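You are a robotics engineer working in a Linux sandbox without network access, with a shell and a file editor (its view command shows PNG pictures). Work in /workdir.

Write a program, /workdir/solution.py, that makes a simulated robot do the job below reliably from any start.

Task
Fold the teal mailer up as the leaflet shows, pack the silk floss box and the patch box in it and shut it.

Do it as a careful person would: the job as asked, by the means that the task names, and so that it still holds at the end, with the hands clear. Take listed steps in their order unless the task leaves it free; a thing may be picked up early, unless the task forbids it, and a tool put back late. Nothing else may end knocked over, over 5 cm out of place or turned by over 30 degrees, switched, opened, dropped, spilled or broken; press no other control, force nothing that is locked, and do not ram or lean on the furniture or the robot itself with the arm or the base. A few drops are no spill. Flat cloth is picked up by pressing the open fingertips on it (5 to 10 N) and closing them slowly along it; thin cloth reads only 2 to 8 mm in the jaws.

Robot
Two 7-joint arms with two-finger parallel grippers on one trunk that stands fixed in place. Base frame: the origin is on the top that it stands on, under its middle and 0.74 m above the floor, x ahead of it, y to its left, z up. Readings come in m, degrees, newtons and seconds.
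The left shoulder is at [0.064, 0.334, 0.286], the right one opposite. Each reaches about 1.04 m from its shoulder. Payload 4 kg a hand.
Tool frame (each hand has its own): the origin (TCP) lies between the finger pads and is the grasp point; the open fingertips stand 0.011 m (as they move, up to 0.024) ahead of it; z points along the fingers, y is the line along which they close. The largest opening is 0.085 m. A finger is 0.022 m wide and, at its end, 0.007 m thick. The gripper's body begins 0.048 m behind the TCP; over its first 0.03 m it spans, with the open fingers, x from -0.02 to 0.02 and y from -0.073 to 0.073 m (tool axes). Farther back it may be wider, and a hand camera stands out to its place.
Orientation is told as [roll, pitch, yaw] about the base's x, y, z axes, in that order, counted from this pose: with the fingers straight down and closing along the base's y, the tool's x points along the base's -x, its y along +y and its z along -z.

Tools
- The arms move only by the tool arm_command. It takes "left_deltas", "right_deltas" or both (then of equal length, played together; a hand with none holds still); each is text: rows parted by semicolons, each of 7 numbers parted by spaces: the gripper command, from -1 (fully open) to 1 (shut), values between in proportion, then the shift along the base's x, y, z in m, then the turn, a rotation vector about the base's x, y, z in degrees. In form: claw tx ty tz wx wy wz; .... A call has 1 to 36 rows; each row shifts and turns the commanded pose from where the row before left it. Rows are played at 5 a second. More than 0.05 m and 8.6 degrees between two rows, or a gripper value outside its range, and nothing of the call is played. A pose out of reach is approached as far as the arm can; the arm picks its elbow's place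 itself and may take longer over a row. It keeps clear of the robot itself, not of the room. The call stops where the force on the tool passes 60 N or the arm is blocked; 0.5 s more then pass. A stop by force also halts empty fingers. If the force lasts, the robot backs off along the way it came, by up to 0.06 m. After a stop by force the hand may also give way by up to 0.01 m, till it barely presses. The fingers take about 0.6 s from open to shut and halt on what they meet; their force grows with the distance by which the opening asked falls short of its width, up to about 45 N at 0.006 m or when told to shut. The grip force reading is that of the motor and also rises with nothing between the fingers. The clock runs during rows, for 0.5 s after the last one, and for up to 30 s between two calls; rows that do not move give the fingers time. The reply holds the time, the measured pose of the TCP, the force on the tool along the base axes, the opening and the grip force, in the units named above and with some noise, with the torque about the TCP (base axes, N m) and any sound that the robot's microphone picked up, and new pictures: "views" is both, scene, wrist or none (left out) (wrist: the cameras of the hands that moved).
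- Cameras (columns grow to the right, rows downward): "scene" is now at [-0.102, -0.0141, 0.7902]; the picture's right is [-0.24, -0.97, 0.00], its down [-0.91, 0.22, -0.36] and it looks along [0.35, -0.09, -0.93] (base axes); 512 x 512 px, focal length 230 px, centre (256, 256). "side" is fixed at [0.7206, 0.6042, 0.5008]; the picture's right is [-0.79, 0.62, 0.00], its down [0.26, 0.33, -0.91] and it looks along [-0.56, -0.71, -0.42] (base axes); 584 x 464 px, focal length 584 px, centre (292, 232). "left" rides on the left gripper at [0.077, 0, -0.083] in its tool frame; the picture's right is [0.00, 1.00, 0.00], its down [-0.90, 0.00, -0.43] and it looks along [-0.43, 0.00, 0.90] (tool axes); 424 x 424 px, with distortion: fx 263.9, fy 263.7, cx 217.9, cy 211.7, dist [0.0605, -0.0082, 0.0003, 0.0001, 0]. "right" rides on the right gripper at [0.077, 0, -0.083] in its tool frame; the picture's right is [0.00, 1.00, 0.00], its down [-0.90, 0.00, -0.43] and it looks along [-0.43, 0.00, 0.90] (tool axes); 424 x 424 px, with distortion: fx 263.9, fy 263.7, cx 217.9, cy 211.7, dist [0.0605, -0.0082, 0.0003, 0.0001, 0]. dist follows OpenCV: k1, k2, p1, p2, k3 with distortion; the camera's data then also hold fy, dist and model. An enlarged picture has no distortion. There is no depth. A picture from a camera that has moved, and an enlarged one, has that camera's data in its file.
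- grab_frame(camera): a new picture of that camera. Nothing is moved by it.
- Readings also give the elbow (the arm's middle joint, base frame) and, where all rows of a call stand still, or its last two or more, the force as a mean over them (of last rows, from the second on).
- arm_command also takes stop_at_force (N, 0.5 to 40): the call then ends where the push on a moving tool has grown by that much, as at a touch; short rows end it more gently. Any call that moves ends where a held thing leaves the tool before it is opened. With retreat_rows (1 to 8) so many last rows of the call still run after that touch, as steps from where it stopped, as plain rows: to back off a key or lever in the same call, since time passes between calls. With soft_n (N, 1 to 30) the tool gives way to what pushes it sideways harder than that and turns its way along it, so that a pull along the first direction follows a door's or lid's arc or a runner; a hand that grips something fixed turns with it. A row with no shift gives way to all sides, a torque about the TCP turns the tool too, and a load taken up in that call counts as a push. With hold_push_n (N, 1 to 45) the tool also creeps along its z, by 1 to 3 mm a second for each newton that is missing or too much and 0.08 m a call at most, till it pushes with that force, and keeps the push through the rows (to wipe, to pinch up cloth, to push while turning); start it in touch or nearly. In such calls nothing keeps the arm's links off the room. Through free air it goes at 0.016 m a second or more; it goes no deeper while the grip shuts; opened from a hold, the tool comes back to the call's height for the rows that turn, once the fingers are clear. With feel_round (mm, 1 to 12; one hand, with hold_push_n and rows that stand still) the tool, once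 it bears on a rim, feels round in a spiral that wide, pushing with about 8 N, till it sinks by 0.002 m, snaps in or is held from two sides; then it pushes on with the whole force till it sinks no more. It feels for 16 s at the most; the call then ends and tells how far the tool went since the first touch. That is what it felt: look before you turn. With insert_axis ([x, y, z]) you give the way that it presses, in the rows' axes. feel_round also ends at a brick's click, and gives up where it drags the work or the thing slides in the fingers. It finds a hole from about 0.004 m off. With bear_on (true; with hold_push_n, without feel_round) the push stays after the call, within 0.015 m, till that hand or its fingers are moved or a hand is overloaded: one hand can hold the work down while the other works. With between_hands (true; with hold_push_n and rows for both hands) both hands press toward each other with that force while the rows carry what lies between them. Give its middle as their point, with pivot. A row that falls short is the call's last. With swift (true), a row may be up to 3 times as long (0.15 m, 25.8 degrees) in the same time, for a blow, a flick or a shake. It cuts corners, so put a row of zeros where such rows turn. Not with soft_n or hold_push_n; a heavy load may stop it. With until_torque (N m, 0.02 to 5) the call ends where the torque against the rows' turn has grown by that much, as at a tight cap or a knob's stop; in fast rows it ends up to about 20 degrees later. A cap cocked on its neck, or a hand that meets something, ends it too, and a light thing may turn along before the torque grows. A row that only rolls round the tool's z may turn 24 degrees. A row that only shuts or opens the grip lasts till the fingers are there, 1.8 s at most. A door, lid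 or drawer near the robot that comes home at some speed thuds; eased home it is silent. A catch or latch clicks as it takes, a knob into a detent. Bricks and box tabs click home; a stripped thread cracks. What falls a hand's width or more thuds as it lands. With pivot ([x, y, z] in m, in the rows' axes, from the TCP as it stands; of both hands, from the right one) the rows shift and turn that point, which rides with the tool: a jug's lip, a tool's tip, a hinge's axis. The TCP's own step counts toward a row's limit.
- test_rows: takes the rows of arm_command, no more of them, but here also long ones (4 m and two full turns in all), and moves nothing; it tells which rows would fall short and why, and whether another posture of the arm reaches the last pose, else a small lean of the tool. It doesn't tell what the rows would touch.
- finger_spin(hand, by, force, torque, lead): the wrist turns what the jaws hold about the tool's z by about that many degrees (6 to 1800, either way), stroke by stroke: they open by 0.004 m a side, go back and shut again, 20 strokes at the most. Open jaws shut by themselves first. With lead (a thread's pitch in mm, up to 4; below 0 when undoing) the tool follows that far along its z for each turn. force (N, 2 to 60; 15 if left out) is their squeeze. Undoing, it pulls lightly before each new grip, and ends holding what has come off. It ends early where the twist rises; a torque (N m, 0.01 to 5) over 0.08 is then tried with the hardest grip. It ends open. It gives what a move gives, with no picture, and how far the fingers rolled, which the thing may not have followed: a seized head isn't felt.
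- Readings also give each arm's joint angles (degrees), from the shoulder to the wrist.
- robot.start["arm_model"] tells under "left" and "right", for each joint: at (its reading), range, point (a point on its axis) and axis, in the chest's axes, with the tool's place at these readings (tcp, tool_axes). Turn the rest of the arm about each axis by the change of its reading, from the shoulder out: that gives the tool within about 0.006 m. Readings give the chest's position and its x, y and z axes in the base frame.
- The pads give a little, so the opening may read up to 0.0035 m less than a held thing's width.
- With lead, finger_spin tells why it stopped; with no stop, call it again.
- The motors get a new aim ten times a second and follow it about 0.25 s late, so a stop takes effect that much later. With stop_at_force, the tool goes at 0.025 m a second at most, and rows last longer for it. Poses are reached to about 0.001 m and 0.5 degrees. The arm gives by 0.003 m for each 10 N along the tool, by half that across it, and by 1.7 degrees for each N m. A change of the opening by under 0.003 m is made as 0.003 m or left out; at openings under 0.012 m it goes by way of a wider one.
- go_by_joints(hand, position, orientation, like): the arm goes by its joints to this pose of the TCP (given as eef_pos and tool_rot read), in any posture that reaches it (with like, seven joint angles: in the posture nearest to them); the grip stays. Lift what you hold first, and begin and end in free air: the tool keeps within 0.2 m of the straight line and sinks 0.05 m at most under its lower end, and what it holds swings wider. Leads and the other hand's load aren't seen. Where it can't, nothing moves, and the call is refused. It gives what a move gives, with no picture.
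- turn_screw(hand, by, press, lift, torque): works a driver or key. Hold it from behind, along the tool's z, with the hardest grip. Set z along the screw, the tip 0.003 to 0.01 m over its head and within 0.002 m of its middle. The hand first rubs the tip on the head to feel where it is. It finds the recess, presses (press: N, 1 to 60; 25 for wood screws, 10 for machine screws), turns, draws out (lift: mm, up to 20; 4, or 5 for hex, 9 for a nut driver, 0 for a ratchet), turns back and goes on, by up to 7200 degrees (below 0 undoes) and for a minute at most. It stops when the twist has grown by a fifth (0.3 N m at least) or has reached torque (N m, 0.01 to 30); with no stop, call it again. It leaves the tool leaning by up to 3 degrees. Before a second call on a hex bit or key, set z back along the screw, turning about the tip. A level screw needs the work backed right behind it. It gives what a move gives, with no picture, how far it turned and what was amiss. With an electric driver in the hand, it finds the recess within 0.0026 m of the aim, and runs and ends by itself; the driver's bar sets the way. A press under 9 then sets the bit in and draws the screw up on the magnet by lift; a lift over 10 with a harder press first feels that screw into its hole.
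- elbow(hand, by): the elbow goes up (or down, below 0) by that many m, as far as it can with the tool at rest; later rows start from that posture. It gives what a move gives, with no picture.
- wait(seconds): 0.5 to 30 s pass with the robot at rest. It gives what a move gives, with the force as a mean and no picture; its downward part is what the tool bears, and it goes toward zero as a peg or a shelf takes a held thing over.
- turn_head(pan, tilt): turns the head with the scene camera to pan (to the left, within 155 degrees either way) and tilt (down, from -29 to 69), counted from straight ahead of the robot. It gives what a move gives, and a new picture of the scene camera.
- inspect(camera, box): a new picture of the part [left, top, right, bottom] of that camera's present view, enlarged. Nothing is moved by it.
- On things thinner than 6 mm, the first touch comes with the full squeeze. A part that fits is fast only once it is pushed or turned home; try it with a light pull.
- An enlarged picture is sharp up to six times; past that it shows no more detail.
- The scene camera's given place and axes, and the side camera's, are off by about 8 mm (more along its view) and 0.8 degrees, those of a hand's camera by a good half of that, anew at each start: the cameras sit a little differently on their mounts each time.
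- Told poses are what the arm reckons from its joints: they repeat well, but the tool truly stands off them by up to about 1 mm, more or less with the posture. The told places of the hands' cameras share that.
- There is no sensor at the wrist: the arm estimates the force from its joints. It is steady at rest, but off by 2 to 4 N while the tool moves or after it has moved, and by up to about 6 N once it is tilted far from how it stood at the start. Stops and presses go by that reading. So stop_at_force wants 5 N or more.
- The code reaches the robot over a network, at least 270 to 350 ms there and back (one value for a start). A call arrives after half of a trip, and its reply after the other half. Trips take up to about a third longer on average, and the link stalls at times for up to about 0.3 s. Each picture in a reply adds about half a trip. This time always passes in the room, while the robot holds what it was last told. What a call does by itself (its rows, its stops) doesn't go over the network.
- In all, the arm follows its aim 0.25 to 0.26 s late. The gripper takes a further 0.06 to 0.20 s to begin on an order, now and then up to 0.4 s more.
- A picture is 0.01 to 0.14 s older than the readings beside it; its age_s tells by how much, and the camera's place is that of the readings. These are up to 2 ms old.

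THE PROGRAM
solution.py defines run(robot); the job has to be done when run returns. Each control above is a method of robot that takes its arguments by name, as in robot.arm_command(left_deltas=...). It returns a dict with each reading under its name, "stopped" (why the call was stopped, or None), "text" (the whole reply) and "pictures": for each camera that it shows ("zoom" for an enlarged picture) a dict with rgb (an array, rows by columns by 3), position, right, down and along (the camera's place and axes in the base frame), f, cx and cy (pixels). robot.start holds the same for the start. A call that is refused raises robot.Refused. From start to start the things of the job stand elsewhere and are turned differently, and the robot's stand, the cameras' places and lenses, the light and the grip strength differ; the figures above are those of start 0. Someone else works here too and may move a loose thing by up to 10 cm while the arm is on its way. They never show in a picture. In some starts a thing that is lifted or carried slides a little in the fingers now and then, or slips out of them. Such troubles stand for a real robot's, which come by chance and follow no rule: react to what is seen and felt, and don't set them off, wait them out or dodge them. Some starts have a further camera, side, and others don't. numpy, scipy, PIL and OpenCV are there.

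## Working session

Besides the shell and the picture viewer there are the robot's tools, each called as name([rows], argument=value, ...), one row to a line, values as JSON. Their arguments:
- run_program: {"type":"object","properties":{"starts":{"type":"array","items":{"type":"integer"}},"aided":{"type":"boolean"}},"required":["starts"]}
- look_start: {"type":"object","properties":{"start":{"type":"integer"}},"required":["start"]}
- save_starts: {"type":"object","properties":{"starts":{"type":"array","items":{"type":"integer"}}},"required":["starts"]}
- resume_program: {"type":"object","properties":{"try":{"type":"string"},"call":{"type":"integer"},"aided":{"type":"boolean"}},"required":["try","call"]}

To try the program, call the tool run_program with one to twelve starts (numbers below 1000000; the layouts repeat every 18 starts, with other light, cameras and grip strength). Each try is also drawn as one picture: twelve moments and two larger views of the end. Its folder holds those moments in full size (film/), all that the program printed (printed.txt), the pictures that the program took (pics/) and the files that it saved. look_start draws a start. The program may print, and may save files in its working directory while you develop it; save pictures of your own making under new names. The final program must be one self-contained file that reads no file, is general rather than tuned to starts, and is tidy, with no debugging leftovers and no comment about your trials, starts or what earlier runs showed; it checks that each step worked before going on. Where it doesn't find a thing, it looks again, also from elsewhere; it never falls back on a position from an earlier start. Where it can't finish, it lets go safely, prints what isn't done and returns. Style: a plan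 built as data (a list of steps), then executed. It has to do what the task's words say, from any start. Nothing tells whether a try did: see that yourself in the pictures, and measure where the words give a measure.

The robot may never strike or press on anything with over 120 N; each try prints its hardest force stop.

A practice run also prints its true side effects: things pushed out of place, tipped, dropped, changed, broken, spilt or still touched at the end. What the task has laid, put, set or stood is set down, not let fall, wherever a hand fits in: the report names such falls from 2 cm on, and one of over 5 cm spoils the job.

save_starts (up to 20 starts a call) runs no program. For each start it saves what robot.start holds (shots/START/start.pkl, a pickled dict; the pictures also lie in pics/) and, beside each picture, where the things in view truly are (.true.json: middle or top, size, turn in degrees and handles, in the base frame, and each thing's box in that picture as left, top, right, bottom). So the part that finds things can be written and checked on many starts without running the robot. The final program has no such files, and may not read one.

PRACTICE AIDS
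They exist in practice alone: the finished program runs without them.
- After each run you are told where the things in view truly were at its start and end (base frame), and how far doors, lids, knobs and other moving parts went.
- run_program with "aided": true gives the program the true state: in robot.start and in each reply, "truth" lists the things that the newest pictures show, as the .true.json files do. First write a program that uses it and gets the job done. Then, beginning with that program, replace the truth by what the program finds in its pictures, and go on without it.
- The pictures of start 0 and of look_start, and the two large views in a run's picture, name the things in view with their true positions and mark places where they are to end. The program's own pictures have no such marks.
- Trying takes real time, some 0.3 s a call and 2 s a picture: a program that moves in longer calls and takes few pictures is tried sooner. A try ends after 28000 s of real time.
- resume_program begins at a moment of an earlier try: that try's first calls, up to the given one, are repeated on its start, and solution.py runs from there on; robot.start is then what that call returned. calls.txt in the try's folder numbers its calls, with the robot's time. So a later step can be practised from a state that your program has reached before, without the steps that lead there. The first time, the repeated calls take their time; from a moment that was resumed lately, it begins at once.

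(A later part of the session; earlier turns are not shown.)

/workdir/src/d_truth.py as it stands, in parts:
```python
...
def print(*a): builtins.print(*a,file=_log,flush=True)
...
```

```bash
cd /workdir && cat src/d_eyes.py src/d_truth.py src/e_push.py src/e_skill.py
```

```text
# ---------------------------------------------------------------- cameras

View = namedtuple("View", "camera rgb position axes f centre")      # axes: right, down, along


def view_of(camera, picture):
    return View(camera, picture["rgb"], np.array(picture["position"]),
                np.array([picture["right"], picture["down"], picture["along"]]),
                picture["f"], np.array([picture["cx"], picture["cy"]]))


def project(view, points):
    local = (points - view.position) @ view.axes.T
    return view.centre + view.f * local[..., :2] / np.maximum(local[..., 2:], 0.01)


class Eyes:
    """Takes enlarged pictures of parts of the room."""

    def __init__(self, rig):
        self.rig = rig
        self.frames = {side: view_of(side, rig.robot.grab_frame(camera=side)["pictures"][side])
                       for side in HANDS}
        self.held = {side: rig.measured(side) for side in HANDS}
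        self.turn_head(0)

    def turn_head(self, pan):
        reply = self.rig.note(self.rig.robot.turn_head(pan=pan, tilt=69))
        self.frames["scene"] = view_of("scene", reply["pictures"]["scene"])

    def frame(self, camera):
        """The camera's whole view, from where it is now."""
        frame = self.frames[camera]
        if camera in HANDS:
            then, now = self.held[camera], self.rig.measured(camera)
            spin = now.R @ then.R.T
            return frame._replace(position=now.p + spin @ (frame.position - then.p),
                                  axes=frame.axes @ spin.T)
        return frame

    def snapshot(self, camera, points):
        """A picture of the part of the camera's view that holds these points."""
        frame = self.frame(camera)
        size, pixels = len(frame.rgb), project(frame, points)
        low, high = np.clip([pixels.min(0), pixels.max(0)], 0, size)
        span = int(np.clip(max(high - low), size / 5, size))
        corner = np.clip((low + high - span) / 2, 0, size - span).astype(int).tolist()
        reply = self.rig.robot.inspect(camera=camera, box=corner + [v + span for v in corner])
        return view_of(camera, reply["pictures"]["zoom"])


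import builtins
np.set_printoptions(precision=4, suppress=True, linewidth=200)
_log=open('log.txt','w')
def print(*a): builtins.print(*a,file=_log,flush=True)
TRUE={'front wall':'front','back wall':'back','lid':'lid','tuck flap':'tuck'}
for _s,_n in((1,'right'),(-1,'left')):
    for _a,_b in(('front ear','front ear'),('back ear','back ear'),('outer wall','outer'),('wall top','top'),('inner wall','inner'),('lid wing','wing')): TRUE[_n+' '+_a]=(_b,_s)
def short(k): return k if isinstance(k,str) else ''.join(w[0] for w in k[0].split())+'+-'[k[1]<0]
class Spy:
    """wraps the robot: keeps the truth, logs odd replies"""
    def __init__(s,robot):
        s._r=robot; s.T={}; s.start=robot.start; s.Refused=robot.Refused; s.seen={}; s.n=0; s.time=0; s.take(robot.start); s.cams=dict(robot.start.get('pictures') or {})
    def take(s,r):
        s.time=r.get('time',s.time)
        for x in r.get('truth') or []: k=x['name'].replace('teal mailer ',''); s.T[k]=x; s.seen[k]=s.n
    def __getattr__(s,k):
        f=getattr(s._r,k)
        def g(**kw):
            r=f(**kw); s.n+=1; s.take(r)
            if k=='grab_frame': s.cams.update(r['pictures'])
            if k in('arm_command','go_by_joints'):
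                ex=[l[:170] for l in r['text'].split('\n') if l and not l.startswith(('left_','right_','time','chest','head')) and 'joints allow' not in l and 'as was asked' not in l]
                if ex: print('   !',s.n,ex)
            return r
        return g
    def mailer(s):
        m=s.T['teal mailer']
        return Mailer(m['centre'],m['yaw'],{v:s.T[k]['now'] for k,v in TRUE.items() if k in s.T})
    def text(s):
        m=s.T['teal mailer']
        return ' '.join('%s=%.0f%s'%(short(v),s.T[k]['now'],'?'*(s.seen[k]<s.n)) for k,v in TRUE.items() if k in s.T and abs(s.T[k]['now'])>1.5)+' | %s %.0f %s'%(m['centre'],m['yaw'],m['tilt'] or '')
    def zoom(s,cam,p,size=0.3):
        if cam not in s.cams: s.grab_frame(camera=cam)
        c=s.cams[cam]
        d=np.array(p)-c['position']; z=d@c['along']; u=c['cx']+c['f']*(d@c['right'])/z; v=c['cy']+c['f']*(d@c['down'])/z; r=c['f']*size/2/z
        H,W=c['rgb'].shape[:2]
        return s.inspect(camera=cam,box=[int(max(0,u-r)),int(max(0,v-r)),int(min(W,u+r)),int(min(H,v+r))])
def dbg(job,tag,side=None):
    r=job.rig; e=''
    if side and job.peek and PEEK[0]=='hand': job.robot.inspect(camera=side,box=[62,100,372,410])
    elif side and job.peek: job.robot.zoom(PEEK[0],job.mailer.at(*PEEK[1]),PEEK[2])
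    if side:
        a=r.arms[side]; e='lag %s gap %.4f slack %.0f room %.3f'%((job.mailer.axes.T@r.lag(side)*1e3).round(1),r.reading[side+'_finger_gap'],a.slack(a.pose),a.room(a.pose,r.obstacles(side)))
    print('[%d %.0fs] %s:'%(job.robot.n,job.robot.time,tag),job.robot.text(),e)
import pickle
PEEK=['scene',(0,0.03,0.04),0.4]
class Job:
    def __init__(s,robot):
        s.robot=Spy(robot); s.rig=Rig(s.robot); s.boxes={}; s.eyes=Eyes(s.rig); s.k=0; s.peek=0.4; s.robot.grab_frame(camera='scene')
        s.mailer=s.robot.mailer()
    def expect(s,folds): s.mailer=s.mailer.folded(folds)
    def look(s):
        rig=s.rig
        for side in sorted(HANDS,key=lambda side:-rig.arms[side].pose.p[2]): rig.go(side,rig.arms[side].watching,s.things())
        pts=np.vstack(list(s.mailer.outlines().values())); pts=np.vstack([pts+0.03*v for v in (X,-X,Y,-Y,UP)])
        n0=s.robot.n
        views=[s.eyes.snapshot(c,pts) for c in ('scene',*HANDS)]
        guess=s.mailer; m=s.robot.mailer()
        s.mailer=Mailer(m.middle,m.yaw,{**guess.folds,**{v:s.robot.T[k]['now'] for k,v in TRUE.items() if k in s.robot.T and s.robot.seen[k]>n0}})
        pickle.dump(dict(views=[tuple(v._replace(rgb=cv2.imencode('.png',v.rgb)[1])) for v in views],guess=(guess.middle,guess.yaw,guess.folds),true=(s.mailer.middle,s.mailer.yaw,s.mailer.folds),poses={h:tuple(rig.measured(h)) for h in HANDS},T=dict(s.robot.T)),open('look%03d.pkl'%s.k,'wb')); s.k+=1
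        return s.mailer
    def things(s): return s.mailer.spheres()
# ---------------------------------------------------------------- sliding the flat blank

BALANCE = np.array([0.0, 0.055, 0.0])       # where the flat blank's weight acts
GYRATION = 0.125                            # mean lever of its friction on the table
FREE_STRIP = (-0.07, 0.36)                  # depths of the table that the blank may cover
DRAG_YIELD = 0.55                           # how much of a pressed fingertip's way it follows
# Places on the right half of the rim where a fingertip can push: x, y, the inward direction
# and how far from it the push may point without slipping.
PUSH_PLACES = (
    (0.03, -0.1035, 90, 18), (0.06, -0.1035, 90, 18), (0.085, -0.1015, 90, 15),
    (0.1227, -0.068, 180, 18), (0.1227, -0.0487, 135, 45), (0.16, -0.0434, 90, 18),
    (0.183, -0.0424, 90, 18), (0.2007, -0.024, 180, 15), (0.2007, 0.024, 180, 15),
    (0.183, 0.0424, 270, 18), (0.16, 0.0434, 270, 18), (0.1227, 0.0487, 225, 45),
    (0.1227, 0.068, 180, 15), (0.1193, 0.158, 180, 12), (0.10, 0.178, 251, 18),
    (0.067, 0.215, 180, 18), (0.03, 0.2455, 270, 18), (0.0, 0.2455, 270, 18))
Push = namedtuple("Push", "point inward direction length shift spin")


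def blank_pushes():
    """Every push, with the shift of the balance point and the spin that follow from it."""
    pushes = []
    for (x, y, inward, spread), s in itertools.product(PUSH_PLACES, SIDES):
        point, mirror = np.array([s * x, y, 0.0]), [s, 1, 1]
        for slant in np.linspace(-spread, spread, 3 if spread < 30 else 7):
            force = heading(inward + slant) * mirror
            rate = cross(point - BALANCE, force)[2] / GYRATION ** 2
            velocity = force + rate * cross(UP, point - BALANCE)
            for length in (0.015, 0.03, 0.05, 0.08, 0.12, 0.17):
                spin = np.degrees(rate * length / norm(velocity))
                if length < 0.09 or abs(spin) > 170 * length:
                    shift = turn(spin / 2 * UP) @ force * length / norm(velocity)
                    pushes.append(Push(point, heading(inward) * mirror, unit(velocity), length,
                                       shift * np.sinc(spin / 360), spin))
    for azimuth, length in itertools.product(range(0, 360, 15), (0.015, 0.03, 0.05, 0.075)):
        way = heading(azimuth)
        pushes.append(Push(BALANCE, None, way, length / DRAG_YIELD, length * way, 0.0))
    return pushes


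def after_push(mailer, push, share=1.0):
    yaw = mailer.yaw + share * push.spin
    shift = (turn((share - 1) * push.spin / 2 * UP) @ push.shift * share
             * np.sinc(share * push.spin / 360) / np.sinc(push.spin / 360))
    return mailer.moved(mailer.at(*(BALANCE + shift)) - turn(yaw * UP) @ BALANCE, yaw)


def distance_left(places, yaws, goal):
    """How far poses of the blank (balance point as a complex number, yaw) are from a goal."""
    return np.hypot(abs(places - complex(*goal.at(*BALANCE)[:2])), 0.0035 * wrap(yaws - goal.yaw))


def ranked_pushes(mailer, goal):
    """The pushes, best first, each judged together with the best one that could follow it."""
    pushes = blank_pushes()
    shifts = np.array([complex(*push.shift[:2]) for push in pushes])
    spins = np.array([push.spin for push in pushes])
    points = np.array([complex(*(push.point - BALANCE)[:2]) for push in pushes])
    rim = (np.vstack([panel.outline for panel in PANELS.values()]) - BALANCE) @ [1, 1j, 0]

    def outside(places, yaws):
        depths = (places[:, None] + np.exp(1j * np.radians(yaws))[:, None] * rim).real
        return (np.maximum(FREE_STRIP[0] - depths.min(1), 0)
                + np.maximum(depths.max(1) - FREE_STRIP[1], 0))

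    place, facing = complex(*mailer.at(*BALANCE)[:2]), complex(*mailer.x[:2])
    places, yaws = place + shifts * facing, mailer.yaw + spins
    facings = np.exp(1j * np.radians(yaws))[:, None]
    behind_post = ((places[:, None] + facings * points).real < 0.11) & (spins != 0)
    second = (distance_left(places[:, None] + facings * shifts, yaws[:, None] + spins, goal)
              + behind_post).min(1)
    first = distance_left(places, yaws, goal)
    cost = (np.minimum(first, 0.5 * first + 0.5 * second + 0.006) + 0.15 * abs(spins) * 0.0035
            + 2 * np.maximum(outside(places, yaws),
                             0.5 * outside((place + places) / 2, mailer.yaw + spins / 2)))
    return [pushes[i] for i in np.argsort(cost)
            if pushes[i].inward is None or mailer.at(*pushes[i].point)[0] > 0.09][:200]


def leans_to_try(amounts=(18, 32)):
    return [LEVEL] + [amount * heading(azimuth) for amount in amounts
                      for azimuth in (0, 45, -45, 90, -90, 135, -135)]


def pushing_path(mailer, push, facing, lean):
    """A shut hand comes down beside the rim, then goes along with the blank that it pushes."""
    path = []
    for share in np.linspace(0, 1, int(push.length / 0.03) + 2):
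        now = after_push(mailer, push, share)
        inward = now.axes @ push.inward
        R = attitude(facing * inward, lean)
        corners = tip_corners(R)
        drop = corners[:, 2].min()
        lead = (corners[corners[:, 2] < drop + 0.0025] @ inward).max()
        path.append(tip_at(now.at(*push.point) - lead * inward - drop * UP, R))
    beside = shifted(path[0], -0.022 * mailer.axes @ push.inward)
    return [shifted(beside, 0.04 * UP), beside] + path


def dragging_path(mailer, push, facing, lean):
    """A shut hand presses on the blank, ahead of the post, and draws it along."""
    way = mailer.axes @ push.direction * push.length
    spots = [mailer.at(x, y, CARD) - 0.2 * way
             for x in (-0.075, -0.04, 0, 0.04, 0.075) for y in np.arange(-0.06, 0.16, 0.03)]
    spot = min(spots, key=lambda p: norm(p + way / 2 - [0.18, 0, 0]))
    down = standing(spot, attitude(facing * Y + 0.5 * X, lean))
    return [shifted(down, by) for by in (0.04 * UP, 0.004 * UP, -0.004 * UP, way - 0.004 * UP)]


def push_once(job, goal):
    rig, mailer, things = job.rig, job.mailer, job.things()
    busy = sorted(HANDS, key=lambda side: norm(rig.arms[side].pose.p - mailer.middle))
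    for push in ranked_pushes(mailer, goal):
        make_path = dragging_path if push.inward is None else pushing_path
        for lean, side, facing in itertools.product(leans_to_try(), busy, SIDES):
            path = make_path(mailer, push, facing, lean)
            rolls = [rig.arms[side].roll(pose) for pose in path]
            if np.ptp(rolls) < 120 and rig.fits(side, path, things, room=0.012, alone=True):
                rig.make_room(side, path, things)
                rig.go(side, path[0], things)
                rig.move(side, path[1:], 0.012)
                job.mailer = after_push(mailer, push)
                rig.withdraw(side, 0.05 * UP - 0.004 * job.mailer.axes @ push.direction)
                print('PUSH',side,push.inward is None,*push.point[:2],*push.direction[:2].round(3),round(push.length,3),*lean[:2].round(),*mailer.middle[:2],mailer.yaw,*job.mailer.middle[:2].round(3),round(job.mailer.yaw)) #DBG
                return
    raise Failure("no hand can push the blank")


def slide_blank(job, goals, is_placed):
    """Push the flat blank about till it lies where it can be worked on."""
    mailer = job.look()
    goal = min(goals, key=lambda goal: distance_left(
        complex(*mailer.at(*BALANCE)[:2]), mailer.yaw, goal))
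    for _ in range(20):
        dbg(job,'slide') #DBG
        if is_placed(job):
            return
        push_once(job, goal)
        job.look()
    raise Failure("the blank did not come to its place")


# ---------------------------------------------------------------- holding and folding flaps

TABLE_DEPTH = 0.275     # the table reaches at least this far ahead
Flap = namedtuple("Flap", "crease outward length")      # crease: a point on it, on the table


def swept(rig, side, path, count=7):
    """What an arm passes through on a path, as obstacles."""
    picks = np.unique(np.linspace(0, len(path) - 1, count).round().astype(int))
    return joined(*(rig.arms[side].spheres(path[i]) for i in picks))


def can_follow(rig, side, path, *things):
    rolls = [rig.arms[side].roll(pose) for pose in path]
    return abs(np.diff(rolls)).max() < 120 and rig.fits(side, path, *things, room=0.003, alone=True)


def find_hold(job, side, spots, things):
    """A pose in which this hand can press one of the spots down, or None."""
    arm, obstacles = job.rig.arms[side], joined(POST, job.rig.furniture, things)
    best = (-np.inf, None)
    for amount in (0, 10, 18, 26, 35):
        if best[0] > 0.016 - amount * 3e-4:
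            break
        azimuths = np.linspace(0, 360, 1 + int(amount * 0.7), endpoint=False)
        for azimuth, spot, camera in itertools.product(azimuths, spots, (90, -90, 0, 180)):
            R = attitude(heading(job.mailer.yaw + camera), amount * heading(azimuth))
            pose = poking(spot, R)
            if spot[0] < TABLE_DEPTH - 0.005 and arm.slack(pose) > 4:
                room = min(arm.room(pose, obstacles), 0.016)
                if room > 0.002:
                    best = max(best, (room - amount * 3e-4, pose), key=lambda entry: entry[0])
    return best[1]


def pair_up(job, options, states, *spared):
    """Of the options (path, spots), the first in which one hand can follow the path while the
    other one holds a spot down: (hand, path, hold), or None.

    The holding hand keeps off the mailer in all its states, the working one off what is spared."""
    rig = job.rig
    panels = joined(*(state.spheres() for state in states))
    for path, spots in options:
        for side in sorted(HANDS, key=lambda side: -rig.arms[side].sign * (path[0].p - spots[0])[1]):
            if can_follow(rig, side, path, *spared):
                higher = panels[panels[:, 2] > spots[0][2] + 0.002]
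                hold = find_hold(job, OTHER[side], spots, joined(higher, swept(rig, side, path)))
                if hold:
                    return side, path, hold
    return None


@contextmanager
def holding(job, options, states, *spared):
    """One hand holds the mailer down while the other works; gives that hand and its path."""
    rig = job.rig
    found = pair_up(job, options, states, *spared)
    if not found:
        raise Failure("the hands cannot both reach the mailer")
    side, path, hold = found
    print('hold',OTHER[side],job.mailer.axes.T@(tip_of(hold)-job.mailer.middle),hold.R[:,2].round(2),hold.R[:,0].round(1),'work',job.mailer.axes.T@(tip_of(path[0])-job.mailer.middle),path[0].R[:,2].round(2)) #DBG
    rig.go(OTHER[side], shifted(hold, 0.03 * UP), job.things())
    rig.press(OTHER[side], hold)
    rig.travel(side, path[0], job.things())
    yield side, path[1:]
    dbg(job,'worked',side) #DBG
    rig.travel(side, rig.arms[side].watching, job.things())
    rig.withdraw(OTHER[side], 0.04 * UP)


def flap_pose(flap, across, up, lean, aside):
    """The shut hand with the lower edge of its side that faces the crease at (across, up)."""
    R = turn(cross(UP, flap.outward) * lean) @ attitude(flap.outward, aside)
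    low = PAD_THICKNESS * sin(norm(aside))
    return tip_at(flap.crease + across * flap.outward + (up + low) * UP, R, x=-PAD_WIDTH / 2)


def asides(flap):
    """Leans along the crease, which may bring a flap within reach."""
    along = cross(UP, flap.outward)
    return [amount * along * (1 if along[0] > 0 else -1) for amount in (0, 12, 24, -12, 34)]


FLICK_PRELOAD = 0.008       # how far the hand is sent into a flap's edge
FLICK_DEPTH = 0.0025        # and into the table


def flick_path(flap, aside, angle=60):
    """The fingertips bear on the edge of a flat flap and take it up by friction."""
    path = [flap_pose(flap, flap.length + 0.012, up, 0, aside) for up in (0.03, -FLICK_DEPTH)]
    for t in np.linspace(0, angle, int(angle / 5) + 1):
        path.append(flap_pose(flap, (flap.length - FLICK_PRELOAD) * cos(t),
                              (flap.length - 0.55 * FLICK_PRELOAD) * sin(t) - FLICK_DEPTH * cos(t),
                              min(t, 15), aside))
    return path + [shifted(path[-1], 0.025 * (cos(angle) * flap.outward + sin(angle) * UP))]


def flick_options(job, flap, spots):
    return ((flick_path(flap, aside), spots) for aside in asides(flap)), [job.mailer]


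def flick(job, name, flap, spots):
    """Raise a flat flap so far that it stays off the table when it springs back."""
    rig = job.rig
    with holding(job, *flick_options(job, flap, spots)) as (side, path):
        rig.move(side, path[:2] + path[1:-1], 0.008)
        dbg(job,'peak',side) #DBG
        rig.withdraw(side, path[-1].p - path[-2].p)
        job.expect({name: 24})


def bearing_pose(flap, edge, angle, depth, lean, aside):
    """The shut hand behind a panel that stands at an angle, its tip so far in from the edge.

    `edge` is (across, up) of that edge on the panel's outer face, from the flap's crease."""
    slope = max(angle, 90 - lean)
    across, up = (edge - depth * np.array([cos(slope), sin(slope)])
                  + PAD_WIDTH * max(0, -sin(angle + lean)) * np.array([sin(angle), -cos(angle)]))
    return flap_pose(flap, across, max(up, 0.0005 + PAD_WIDTH * sin(lean)), lean, aside)


def from_outside(flap, path):
    return [shifted(path[0], 0.02 * flap.outward + up * UP) for up in (0.04, 0)] + path


def sweep_path(flap, start, aside, lean, end=170):
    """Push a raised flap up and over."""
    return from_outside(flap, [
        bearing_pose(flap, np.array([flap.length * cos(t) + CARD / 2 * sin(t),
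                                     flap.length * sin(t) + CARD / 2 * (1 - cos(t))]),
                     t, 0.013, lean, aside)
        for t in np.linspace(start, end, int((end - start) / 8) + 2)])


def crease_wall(job, name, options, states):
    """Bend a wall far over and keep it there till it will stand upright by itself."""
    rig = job.rig
    with holding(job, options, states) as (side, path):
        rig.move(side, path[:-6], 0.015)
        rig.move(side, path[-6:], 0.008)
        dbg(job,'peak',side) #DBG
        rig.note(rig.robot.wait(seconds=20))
        dbg(job,'held',side) #DBG
        rig.move(side, path[-2:max(1, len(path) - 14):-1], 0.02)
        rig.withdraw(side, path[0].p - path[1].p + 0.05 * UP)
        job.expect({name: 88, **{(name + " ear", s): -22 for s in SIDES}})
```

```bash
cd /workdir && cat src/e_wall.py src/f_carry.py src/g_front.py src/h_side.py src/i_lid.py dev/steps.py dev/mock.py dev/dry.py dev/w.py show.py
```

```text
# ---------------------------------------------------------------- the back wall

BLANK_PLACES = {s: Mailer([0.167, -s * 0.138, 0], s * 55 - 90) for s in SIDES}


def tuck_flap(mailer):
    """The flat tuck flap, and the spots at which the lid can be held down beside it."""
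    return (Flap(mailer.at(0, LID_Y + LID), mailer.y, TUCK),
            [mailer.at(0, y, CARD) for y in (0.15, 0.12, 0.17)])


def lift_tuck(job):
    flick(job, "tuck", *tuck_flap(job.mailer))


def back_flap(mailer):
    far = np.sign(mailer.x[0])
    return (Flap(mailer.at(0, HALF_WIDTH), mailer.y, WALL),
            [mailer.at(far * x, y, CARD)
             for x, y in ((0.12, -0.03), (0.17, -0.025), (0.13, 0), (0.175, 0))])


def lid_swing_path(mailer, flap, aside):
    """Swing lid and back wall up by the tuck flap; the tip slides outward, or the lid buckles."""
    path = []
    for t in (0, 5, 10, *range(15, 126, 10)):
        give = min(t, 13)
        folds = {"back": mailer.folds["back"] * (1 - t / 125) + t, "lid": mailer.folds["lid"] + give,
                 "tuck": max(mailer.folds["tuck"], 20) + 0.7 * give}
        edge = mailer.folded(folds).on("tuck", 0, TUCK_END, -CARD / 2) - flap.crease
        path.append(bearing_pose(flap, np.array([edge @ mailer.y, edge[2]]), sum(folds.values()),
                                 np.interp(t, (0, 10, 125), (0.012, 0.028, 0.014)), 25, aside))
    return from_outside(flap, path)


def back_wall_states(mailer):
    return [mailer.folded({"back": angle}) for angle in (20, 90, 105, 120, 135, 150)]


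def lid_swing_options(job):
    flap, spots = back_flap(job.mailer)
    return (((lid_swing_path(job.mailer, flap, aside), spots) for aside in asides(flap)),
            back_wall_states(job.mailer))


def swing_lid_up(job):
    with holding(job, *lid_swing_options(job)) as (side, path):
        job.rig.move(side, path, 0.025)
        dbg(job,'peak',side) #DBG
        job.rig.move(side, path[-2:7:-1], 0.04)
        job.rig.withdraw(side, 0.02 * job.mailer.y + 0.04 * UP)
        job.expect({"back": 61})


def back_sweep_options(job, start):
    flap, spots = back_flap(job.mailer)
    return (((sweep_path(flap, start, aside, 35), spots) for aside in asides(flap)),
            back_wall_states(job.mailer))


def crease_back_wall(job):
    crease_wall(job, "back", *back_sweep_options(job, job.mailer.folds["back"] - 5))


def back_wall_has_room(job):
    rig, mailer = job.rig, job.mailer
    fixed = joined(POST, rig.furniture, *(arm.base for arm in rig.arms.values()))
    swing = joined(*(mailer.folded({"back": angle}).spheres() for angle in range(10, 151, 10)))
    return (clearance(swing, fixed) > 0.004
            and max(outline[:, 0].max() for outline in mailer.outlines().values()) < 0.38
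            and pair_up(job, *flick_options(job, *tuck_flap(mailer)))
            and pair_up(job, *lid_swing_options(job)) and pair_up(job, *back_sweep_options(job, 55)))


# ---------------------------------------------------------------- drawing the mailer by its lid

SIDE_PLACES = {s: Mailer([0.19, -s * 0.03, 0], 90 - s * 30) for s in SIDES}


def pinch_pose(mailer, name, x, y, facing, gap, slant=0):
    """The hand astride a panel, from its free edge, with the fingertips at its point (x, y)."""
    R = mailer.placings()[name][0]
    normal, inward = facing * R[:, 2], -turn(slant * R[:, 2]) @ R @ PANELS[name].outward
    return tip_at(mailer.on(name, x, y), np.c_[cross(normal, inward), normal, inward], gap)


def mailer_room(job, mailer):
    """How well the mailer keeps off the robot and the furniture."""
    rig = job.rig
    reach = max(outline[:, 0].max() for outline in mailer.outlines().values())
    return min(clearance(mailer.spheres(), joined(POST, *(arm.base for arm in rig.arms.values()))),
               0.385 - reach)


def mailer_route(job, goal, straighter):
    """Places on the way to a goal, for the mailer to pass the post as widely as it can."""
    mailer, spin = job.mailer, wrap(goal.yaw - job.mailer.yaw)
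    way = goal.middle - mailer.middle
    shares = np.linspace(0, 1, int(max(abs(spin) / 8, norm(way) / 0.02)) + 3)
    routes = [[mailer.moved(mailer.middle + k ** delay * way + bulge * sin(180 * k) * X,
                            mailer.yaw + k * spin)
               .folded({"back": np.interp(k, (0, 1), (mailer.folds["back"], 93)),
                        "tuck": mailer.folds["tuck"] - (1 - k) * straighter}) for k in shares]
              for delay in (1, 2, 4) for bulge in (0, 0.02, -0.02)]
    return max(routes, key=lambda route: min(0.015, *(mailer_room(job, m) for m in route[1:-1])))


def draw_to(job, goal):
    """Take the standing lid by its tuck flap and slide the mailer to a place."""
    rig, routes = job.rig, [mailer_route(job, goal, straighter) for straighter in (0, 15)]
    busy = sorted(HANDS, key=lambda side: norm(rig.arms[side].pose.p - job.mailer.middle))
    for slant, route, side, facing in itertools.product((0, 12, -12, 24, -24), routes, busy, SIDES):
        grip = partial(pinch_pose, name="tuck", x=0, y=TUCK_END - 0.025, facing=facing, slant=slant)
        path = [grip(mailer, gap=0) for mailer in route]
        before, after = (grip(mailer, gap=0.06) for mailer in (route[0], route[-1]))
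        above = backed_off(before, 0.05)
        if can_follow(rig, side, [above] + path):
            print('draw',side,slant,round(min(mailer_room(job,m) for m in route),3)) #DBG
            rig.make_room(side, path, job.things())
            rig.go(side, above, job.things())
            rig.move(side, [before, path[0], path[0], path[0]])
            dbg(job,'pinched',side) #DBG
            rig.move(side, [shifted(pose, 0.005 * UP) for pose in path] + path[-1:], 0.015)
            dbg(job,'drawn',side) #DBG
            rig.withdraw(side, after.p - path[-1].p, after.gap)
            rig.withdraw(side, -0.05 * after.R[:, 2])
            job.mailer = route[-1]
            return
    raise Failure("no hand can draw the mailer to its place")


def right_front_wall(job):
    """Pinching the front wall in an upright hand stands it up straight."""
    rig, mailer = job.rig, job.mailer
    leaning = mailer.on("front", 0, -HALF_WIDTH - 0.04)
    for side, facing in itertools.product(HANDS, SIDES):
        R = attitude(facing * mailer.x, 4 * mailer.y)
        around = tip_at(flat(leaning) + 0.022 * UP, R, 0.045)
        shut = tip_at(mailer.at(0, -HALF_WIDTH, 0.02), R)
        above = shifted(around, 0.06 * UP)
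        if rig.fits(side, [above, around, shut], alone=True):
            rig.go(side, above, job.things())
            rig.move(side, [around])
            rig.move(side, [shut] * 4)
            dbg(job,'pinched',side) #DBG
            rig.withdraw(side, LEVEL, 0.035)
            rig.withdraw(side, 0.06 * UP)
            job.expect({"front": 88})
            return
    raise Failure("no hand can reach the front wall")


# ---------------------------------------------------------------- the front wall and the ears

def front_flap(mailer, x):
    return Flap(mailer.at(x, -HALF_WIDTH), -mailer.y, 0.056)


def lift_front_wall(job, s):
    mailer, x = job.mailer, s * 0.062
    flick(job, "front", front_flap(mailer, x),
          [mailer.at(x + dx, y, CARD) for dx in (0, 0.012, -0.012) for y in (0.0, 0.015)])


def crease_front_wall(job):
    mailer = job.mailer
    crease_wall(job, "front",
                ((sweep_path(flap, mailer.folds["front"], aside, 30),
                  [mailer.at(s * (0.035 + apart), y, CARD) for y in (0.018, 0.026)])
                 for apart in (0.03, 0.05, 0.07, 0.09) for s in SIDES
                 for flap in [front_flap(mailer, s * 0.035)] for aside in asides(flap)[:3]),
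                [mailer.folded({"front": angle}) for angle in (60, 90, 120, 150)])


def finger_points(R, gap=0.0, fingers=SIDES):
    """Points along the edges of the fingers, from the point between their tips."""
    backs = np.arange(0, 0.05, 0.004)
    thick = np.interp(backs, (0, 0.017, 0.03, 0.05), (PAD_THICKNESS, 0.007, 0.014, 0.031))
    return np.array([R @ [i * PAD_WIDTH / 2, j * (gap / 2 + out), -back] for i in SIDES
                     for j in fingers for back, out in [(0, 0), *zip(backs, thick)]])


def ear_path(mailer, name, first, last):
    """The shut fingertips push an ear round, till it nearly lies against its wall.

    On the way the hand's attitude goes from `first` to `last`."""
    wall_side, s = 1 if name[0] == "back ear" else -1, name[1]
    path = []
    for t in np.linspace(mailer.folds[name], 170, 15):
        R = turn(turn_between(first, last) * np.clip(t / 110, 0, 1)) @ first
        fingers = finger_points(R) + 0.014 * R[:, 2]
        now = mailer.folded({name: t})
        _, upward, inward = now.placings()[name][0].T
        lead = (fingers[fingers @ upward * wall_side < 0.013] @ inward).max()
        touch = now.on(name, s * (EAR_X + 0.03), wall_side * (HALF_WIDTH + 0.03), -CARD / 2)
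        path.append(tip_at(touch - lead * inward + 0.014 * R[:, 2], R))
    behind = shifted(path[0], 0.008 * wall_side * mailer.y)
    return [shifted(behind, 0.03 * s * mailer.x + 0.05 * UP),
            shifted(behind, 0.03 * s * mailer.x), behind] + path


def fold_ear(job, name):
    mailer, s = job.mailer, name[1]
    spots = [mailer.at(-s * x, y, CARD) for x in (0.045, 0.06) for y in (0, -0.015)]

    def toward(slant):
        return s * cos(slant) * mailer.x - sin(slant) * mailer.y

    if name[0] == "front ear":
        turns = [[attitude(toward(camera), amount * toward(60))] * 2
                 for amount in (0, 12) for camera in (0, 90)]
    else:
        turns = [(attitude(toward(10), 45 * toward(slant)), attitude(toward(80), 22 * toward(70)))
                 for slant in (30, 42, 54)]
    options = ((ear_path(mailer, name, first, last), spots) for first, last in turns)
    with holding(job, options, [mailer]) as (side, path):
        job.rig.move(side, path[:10], 0.015)
        job.rig.move(side, path[10:], 0.008)
        dbg(job,'peak',side) #DBG
        job.rig.move(side, path[-2:8:-1], 0.015)
        job.rig.withdraw(side, 0.01 * s * mailer.x + 0.06 * UP)
        wall = PANELS[name].parent
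        job.expect({name: 86, wall: min(mailer.folds[wall], 75)})


# ---------------------------------------------------------------- the side walls

LID_PARTS = ("lid", "tuck", ("wing", 1), ("wing", -1))


def side_folds(s, outer, top, inner):
    return {("outer", s): outer, ("top", s): top, ("inner", s): inner}


def lift_inner_wall(job, s):
    mailer, y = job.mailer, -0.022
    flick(job, ("inner", s),
          Flap(mailer.at(s * (INNER_X - TOP / 2), y), s * mailer.x, INNER + TOP / 2),
          [mailer.at(s * x, y, CARD) for x in (0.12, 0.11, 0.10)])


def holding_far_end(job, s, paths, distances):
    """Hold the mailer down so far beyond its middle, or by the other side wall once that stands."""
    mailer = job.mailer
    spots = [mailer.at(-s * x, y, CARD) for x in distances for y in (0, -0.015)]
    if mailer.folds["outer", -s] > 80:
        spots = [mailer.at(-s * RIM_X, y, RIM_Z) for y in (0, -0.015)]
    return holding(job, ((path, spots) for path in paths),
                   [mailer, mailer.folded(side_folds(s, 90, 50, 40))], mailer.spheres(LID_PARTS))


def strip_path(mailer, s, y, aside):
    """The shut fingertips raise the side wall, take it again lower down and wipe over its top.

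    Under load they only ever slide toward the free edge; the other way they would stick."""
    flap = Flap(mailer.at(s * HALF_LENGTH, y), s * mailer.x, WALL)
    path = []
    for outer, give, depth in ((0, 0, 0.013), (4, 12, 0.022), (25, 14, 0.019), (45, 14, 0.015),
                               (62, 14, 0.012), (76, 14, 0.009), (55, 8, 0.011), (28, 0, 0.012)):
        folds = side_folds(s, outer, mailer.folds["top", s] + give / 2, mailer.folds["inner", s] + give)
        edge = mailer.folded(folds).on(("inner", s), s * (INNER_X + INNER), y, -CARD / 2)
        path.append(bearing_pose(flap, np.array([(edge - flap.crease) @ flap.outward, edge[2]]),
                                 sum(folds.values()), depth, 30, aside))
    return from_outside(flap, path) + [
        flap_pose(flap, x - HALF_LENGTH, z, lean, aside) for x, z, lean in (
            (0.170, 0.042, 30), (0.138, 0.042, 30), (0.120, 0.057, 25), (0.100, 0.066, 10),
            (0.083, 0.069, 0), (0.074, 0.067, 0), (0.067, 0.062, 0), (0.063, 0.055, 0))]


def crease_strip(job, s):
    """Crease the strip on top of a side wall; else the inner wall's crease would take all the bend."""
    rig, mailer = job.rig, job.mailer
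    paths = (strip_path(mailer, s, y, -aside * mailer.y)
             for aside in (10, 18, 26) for y in (-0.01, -0.02))
    with holding_far_end(job, s, paths, (0.055, 0.045)) as (side, path):
        rig.move(side, path[:-4], 0.012)
        dbg(job,'raised',side) #DBG
        rig.move(side, path[-4:], 0.005)
        rig.note(rig.robot.wait(seconds=15))
        dbg(job,'held',side) #DBG
        rig.move(side, [path[-4], shifted(path[-6], 0.02 * s * mailer.x)], 0.012)
        job.expect(side_folds(s, 50, 55, 28))


def astride(mailer, s, aside, x, z, gap, lean=0):
    """The hand astride a side wall, with the tip of its outer finger at (x, z)."""
    R = turn(cross(UP, s * mailer.x) * lean) @ attitude(-mailer.y, -aside * mailer.y)
    return standing(mailer.at(s * (x - gap / 2 * cos(lean)), 0, z), R, gap)


def roll_path(mailer, s, aside):
    """The inner finger wipes the inner wall over and down while the outer one backs the wall."""
    return [astride(mailer, s, aside, *place) for place in (
        (0.185, 0.10, 0.045, 20), (0.18, 0.045, 0.045, 20), (0.125, 0.047, 0.045, 20),
        (0.088, 0.045, 0.045, 20), (0.087, 0.03, 0.037, 10), (0.087, 0.005, 0.032),
        (0.086, 0.007, 0.016), (RIM_X, 0.008, 0))]


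def roll_side_wall(job, s):
    """Roll the inner wall over the ears and push its tab into the floor."""
    rig, mailer = job.rig, job.mailer
    paths = (roll_path(mailer, s, aside) for aside in (16, 22, 12))
    with holding_far_end(job, s, paths, (0.11, 0.125)) as (side, path):
        rig.move(side, path[:2], 0.012)
        rig.move(side, path[2:] + path[-1:] * 2, 0.005)
        dbg(job,'squeezed',side) #DBG
        squeezed = rig.measured(side)
        rig.move(side, [squeezed._replace(gap=0.0125)] * 5)
        dbg(job,'eased',side) #DBG
        rig.withdraw(side, LEVEL, 0.03)
        rig.withdraw(side, 0.07 * UP)
        on_top = standing(flat(tip_of(squeezed)) - 0.0015 * s * mailer.x + RIM_Z * UP, squeezed.R)
        rig.move(side, [shifted(on_top, 0.015 * UP)] * 3)
        rig.move(side, [shifted(on_top, -0.008 * UP)] * 2, 0.004)
        dbg(job,'pressed',side) #DBG
        rig.withdraw(side, 0.04 * UP)
        job.expect({(name, s): 90 for name in ("outer", "top", "inner", "front ear", "back ear")})


# ---------------------------------------------------------------- wings, tuck flap and lid

def rim_spots(mailer, s):
    return [mailer.at(s * RIM_X, y, RIM_Z) for y in (0, -0.015)]


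def wing_path(mailer, s, first, last):
    """The shut fingertips push a wing round till it lies against the lid, which gives a little."""
    path = []
    for t, lid in [(t, 9 * cos(t) - 6 * (t > 150)) for t in np.linspace(mailer.folds["wing", s], 172, 15)] + [(176, -24)]:
        R = turn(turn_between(first, last) * np.clip(t / 110, 0, 1)) @ first
        now = mailer.folded({("wing", s): t, "lid": lid + mailer.folds["lid"]})
        inward, fingers = now.placings()["wing", s][0][:, 2], finger_points(R)
        lead = (fingers[fingers @ R[:, 2] > -0.022] @ inward).max()
        path.append(tip_at(now.on(("wing", s), s * 0.107, 0.152, -CARD / 2) - lead * inward, R))
    behind = shifted(path[0], 0.022 * mailer.y)
    return [shifted(behind, 0.06 * UP), behind] + path


def fold_wing(job, s):
    rig, mailer = job.rig, job.mailer

    def toward(slant):
        return s * cos(slant) * mailer.x - sin(slant) * mailer.y

    options = ((wing_path(mailer, s, attitude(toward(0), lean * toward(20)),
                          attitude(toward(90), 38 * toward(slant))), rim_spots(mailer, -s))
               for lean in (8, 18) for slant in (80, 65))
    with holding(job, options, [mailer]) as (side, path):
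        for k in range(0,12,3):
            rig.move(side, path[k:k+3], 0.012)
            dbg(job,'wing',side) #DBG
        for pose in path[12:]:
            rig.move(side, [pose], 0.006)
            dbg(job,'wing',side) #DBG
        rig.note(rig.robot.wait(seconds=20))
        dbg(job,'held',side) #DBG
        rig.move(side, path[-2:7:-1], 0.012)
        rig.withdraw(side, 0.015 * s * mailer.x + 0.06 * UP)
        job.expect({("wing", s): 95})


def all_steps(s):
    P=partial
    return [('slide',lambda job: slide_blank(job,[BLANK_PLACES[s]],back_wall_has_room)),('tuck',lift_tuck),('swing',swing_lid_up),('back',crease_back_wall),
     ('draw1',P(draw_to,goal=SIDE_PLACES[s])),('flick front',P(lift_front_wall,s=s)),('front',crease_front_wall),
     ('be1',P(fold_ear,name=('back ear',s))),('fe1',P(fold_ear,name=('front ear',s))),('draw2',P(draw_to,goal=SIDE_PLACES[-s])),
     ('be2',P(fold_ear,name=('back ear',-s))),('fe2',P(fold_ear,name=('front ear',-s))),('right front',right_front_wall),('right back',P(draw_to,goal=SIDE_PLACES[-s])),
     ('inner2',P(lift_inner_wall,s=-s)),('strip2',P(crease_strip,s=-s)),('roll2',P(roll_side_wall,s=-s)),('draw3',P(draw_to,goal=SIDE_PLACES[s])),
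     ('inner1',P(lift_inner_wall,s=s)),('strip1',P(crease_strip,s=s)),('roll1',P(roll_side_wall,s=s))]+more_steps(s)
def more_steps(s):
    P=partial
    return [('wing1',P(fold_wing,s=s)),('draw4',P(draw_to,goal=SIDE_PLACES[-s])),('wing2',P(fold_wing,s=-s))]
BOXED={'back':90,'tuck':25,'front':90,**{(e,s):90 for e in('front ear','back ear','outer','top','inner') for s in SIDES}}
def go(robot,first,last=None,s=None,folds=None):
    job=Job(robot)
    if folds: job.expect(folds)
    m=job.look()
    if s is None: s=min(SIDES,key=lambda s:distance_left(complex(*m.at(*BALANCE)[:2]),m.yaw,BLANK_PLACES[s]))
    steps=all_steps(s); names=[n for n,_ in steps]
    for name,f in steps[names.index(first):names.index(last)+1 if last else None]:
        print('==',name,job.robot.n); f(job); job.look(); dbg(job,'done')
import pickle,glob,json,numpy as np
from scipy.spatial.transform import Rotation as Rot
class Mock:
    class Refused(Exception): pass
    def __init__(s,n):
        s.start=pickle.load(open(f'/workdir/shots/{n}/start.pkl','rb')); T={}
        for f in glob.glob(f'/workdir/shots/{n}/pics/*.true.json'):
            for t in json.load(open(f))['things']: T[t['name']]=t
        s.start['truth']=list(T.values()); s.r=dict(s.start); s.r['text']=''; s.r['truth']=[]; s.hook=None
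    def arm_command(s,views=None,**k):
        for h in('left','right'):
            if h+'_deltas' not in k: continue
            a=np.array([[float(v) for v in r.split()] for r in k[h+'_deltas'].split(';')])
            assert len(a)<=36 and np.linalg.norm(a[:,1:4],axis=1).max()<=0.05 and np.linalg.norm(a[:,4:],axis=1).max()<=8.6 and abs(a[:,0]).max()<=1
            for r in a:
                s.r[h+'_eef_pos']=s.r[h+'_eef_pos']+r[1:4]; s.r[h+'_finger_gap']=(1-r[0])*0.0425
                s.r[h+'_tool_rot']=(Rot.from_rotvec(r[4:],degrees=True)*Rot.from_euler('xyz',s.r[h+'_tool_rot'],degrees=True)).as_euler('xyz',degrees=True)
                if s.hook: s.hook(h)
            s.r['time']+=0.2*len(a)+0.85
        return dict(s.r)
    def inspect(s,**k): return dict(s.r)
    def grab_frame(s,**k): return dict(s.r)
def audit(job,m,G):
    rig=job.rig; worst={'slack':(99,),'room':(99,)}
    def pose(h): return G['Pose'](np.array(m.r[h+'_eef_pos']),Rot.from_euler('xyz',m.r[h+'_tool_rot'],degrees=True).as_matrix()@G['POINTING_DOWN'],m.r[h+'_finger_gap'])
    def hook(h):
        a=rig.arms[h]; p=pose(h); j=list(m.r[h+'_joint angles']); j[6]=a.sign*a.roll(p); m.r[h+'_joint angles']=j
        worst['slack']=min(worst['slack'],(round(a.slack(p),1),h,job.robot.n,tuple(p.p.round(3).tolist())))
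        worst['room']=min(worst['room'],(round(float(a.room(p,rig.obstacles(h))),3),h,job.robot.n,tuple(p.p.round(3).tolist())))
    m.hook=hook
    def report():
        r=str(worst).replace('np.float64',''); worst.update(slack=(99,),room=(99,)); return r
    return report
import sys,time; sys.path.insert(0,'.'); sys.path.insert(0,'dev')
import solution as S, builtins
from solution import *
print=S.print=builtins.print
from mock import Mock,audit
Mock.wait=lambda s,seconds: dict(s.r)
class Dry(Job):
    def __init__(s,n,mailer=None):
        s.m=Mock(n); s.robot=Spy(s.m); s.rig=Rig(s.robot); s.boxes={}; s.mailer=mailer or s.robot.mailer(); s.report=audit(s,s.m,vars(S))
    def look(s):
        rig=s.rig
        for side in sorted(HANDS,key=lambda side:-rig.arms[side].pose.p[2]): rig.go(side,rig.arms[side].watching,s.things())
        return s.mailer
S.dbg=lambda *a:None
def dry(first,last,s,mailer=None,n=9):
    job=Dry(n,mailer); job.look()
    steps=all_steps(s); names=[n for n,_ in steps]
    for name,f in steps[names.index(first):names.index(last)+1 if last else None]:
        t=time.time(); f(job); job.look(); print('==',name,'%.1fs'%(time.time()-t),job.report())
    return job
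from dry import *
dry('wing1',None,-1,SIDE_PLACES[-1].folded(BOXED))
import cv2,numpy as np,glob,sys
# usage: show.py [run] pattern  cols size [indices]
a=sys.argv[1:]
run=sorted(glob.glob('runs/*'))[-1] if a[0]=='-' else glob.glob('runs/%s*'%a[0])[0]
fs=sorted(glob.glob(run+'/'+a[1])); cols=int(a[2]); S=int(a[3])
if len(a)>4: fs=eval('fs[%s]'%a[4]) if ':' in a[4] else [fs[int(i)] for i in a[4].split(',')]
ims=[]
for f in fs:
    im=cv2.imread(f); h,w=im.shape[:2]
    if not ims: H=int(S*h/w)
    im=cv2.resize(im,(S,H),interpolation=cv2.INTER_AREA if S<w else cv2.INTER_CUBIC)
    im=(255*(im/255.)**0.75).astype(np.uint8)
    cv2.putText(im,f.split('/')[-1][:-4],(4,14),0,0.5,(0,255,255),1); ims.append(im)
while len(ims)%cols: ims.append(ims[0]*0)
cv2.imwrite('v/a.png',np.vstack([np.hstack(ims[i:i+cols]) for i in range(0,len(ims),cols)]))
print(len(fs))
```

```bash
cd /workdir && ls runs/075_start9 runs/075_start9/film | head -50; tail -5 runs/075_start9/calls.txt | cut -c1-200; cat shots/9/pics/*scene*.true.json | python3 -c "
import json,sys
d=json.load(sys.stdin)
for t in d['things']: print({k:v for k,v in t.items() if k!='box'})" | cut -c1-330
```

```text
runs/075_start9:
calls.txt
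film
film.png
log.txt
look000.pkl
look001.pkl
look002.pkl
look003.pkl
pics
printed.txt
solution.py

runs/075_start9/film:
00_594s.png
01_627s.png
02_660s.png
03_697s.png
04_736s.png
05_775s.png
06_782s.png
07_783s.png
08_835s.png
09_882s.png
10_929s.png
11_935s.png
462 930.1 s arm_command
463 933.3 s arm_command
464 933.7 s inspect
465 934.2 s inspect
466 934.8 s inspect
{'name': 'teal mailer', 'centre': [0.107, 0.148, 0.002], 'size': [0.166, 0.095, 0.003], 'yaw': -175.0, 'tilt': 0, 'foot_top_z': [0.0, 0.003]}
{'name': 'silk floss box', 'centre': [0.166, -0.272, 0.008], 'size': [0.105, 0.05, 0.016], 'yaw': -117.0, 'tilt': 0, 'foot_top_z': [0.0, 0.016]}
{'name': 'teal mailer inside', 'top': [0.107, 0.144, 0.003], 'size': [0.122, 0.068], 'yaw': -175.0}
{'name': 'patch box', 'centre': [0.184, 0.39, 0.008], 'size': [0.085, 0.052, 0.016], 'yaw': -107.0, 'tilt': 0, 'foot_top_z': [0.0, 0.016]}
{'name': 'teal mailer left inner wall', 'centre': [0.281, 0.162, 0.002], 'handles': [[0.302, 0.164, 0.002]], 'moves': 'turns', 'axis': [0.08, -1.0, 0.0], 'pivot': [0.254, 0.16, 0.002], 'now': -0.0, 'shut_open': [90.0, 0.0]}
{'name': 'teal mailer left wall top', 'centre': [0.25, 0.159, 0.002], 'moves': 'turns', 'axis': [0.08, -1.0, 0.0], 'pivot': [0.247, 0.159, 0.002], 'now': -0.0, 'shut_open': [90.0, 0.0]}
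{'name': 'teal mailer left back ear', 'centre': [0.213, 0.082, 0.002], 'handles': [[0.228, 0.087, 0.002]], 'moves': 'turns', 'axis': [0.08, -1.0, 0.0], 'pivot': [0.193, 0.078, 0.002], 'now': 0.0, 'shut_open': [90.0, 0.0]}
{'name': 'teal mailer left outer wall', 'centre': [0.219, 0.157, 0.002], 'moves': 'turns', 'axis': [0.08, -1.0, 0.0], 'pivot': [0.19, 0.155, 0.002], 'now': -0.0, 'shut_open': [90.0, 0.0]}
{'name': 'teal mailer left lid wing', 'centre': [0.211, 0.006, 0.002], 'handles': [[0.231, -0.002, 0.002]], 'moves': 'turns', 'axis': [0.08, -1.0, 0.0], 'pivot': [0.191, 0.005, 0.002], 'now': 0.0, 'shut_open': [90.0, 0.0]}
{'name': 'teal mailer left front ear', 'centre': [0.201, 0.23, 0.002], 'handles': [[0.216, 0.228, 0.002]], 'moves': 'turns', 'axis': [0.08, -1.0, 0.0], 'pivot': [0.181, 0.231, 0.002], 'now': -0.0, 'shut_open': [90.0, 0.0]}
{'name': 'teal mailer back wall', 'centre': [0.113, 0.072, 0.002], 'moves': 'turns', 'axis': [-1.0, -0.08, 0.0], 'pivot': [0.111, 0.101, 0.002], 'now': -0.0, 'shut_open': [90.0, 0.0]}
```

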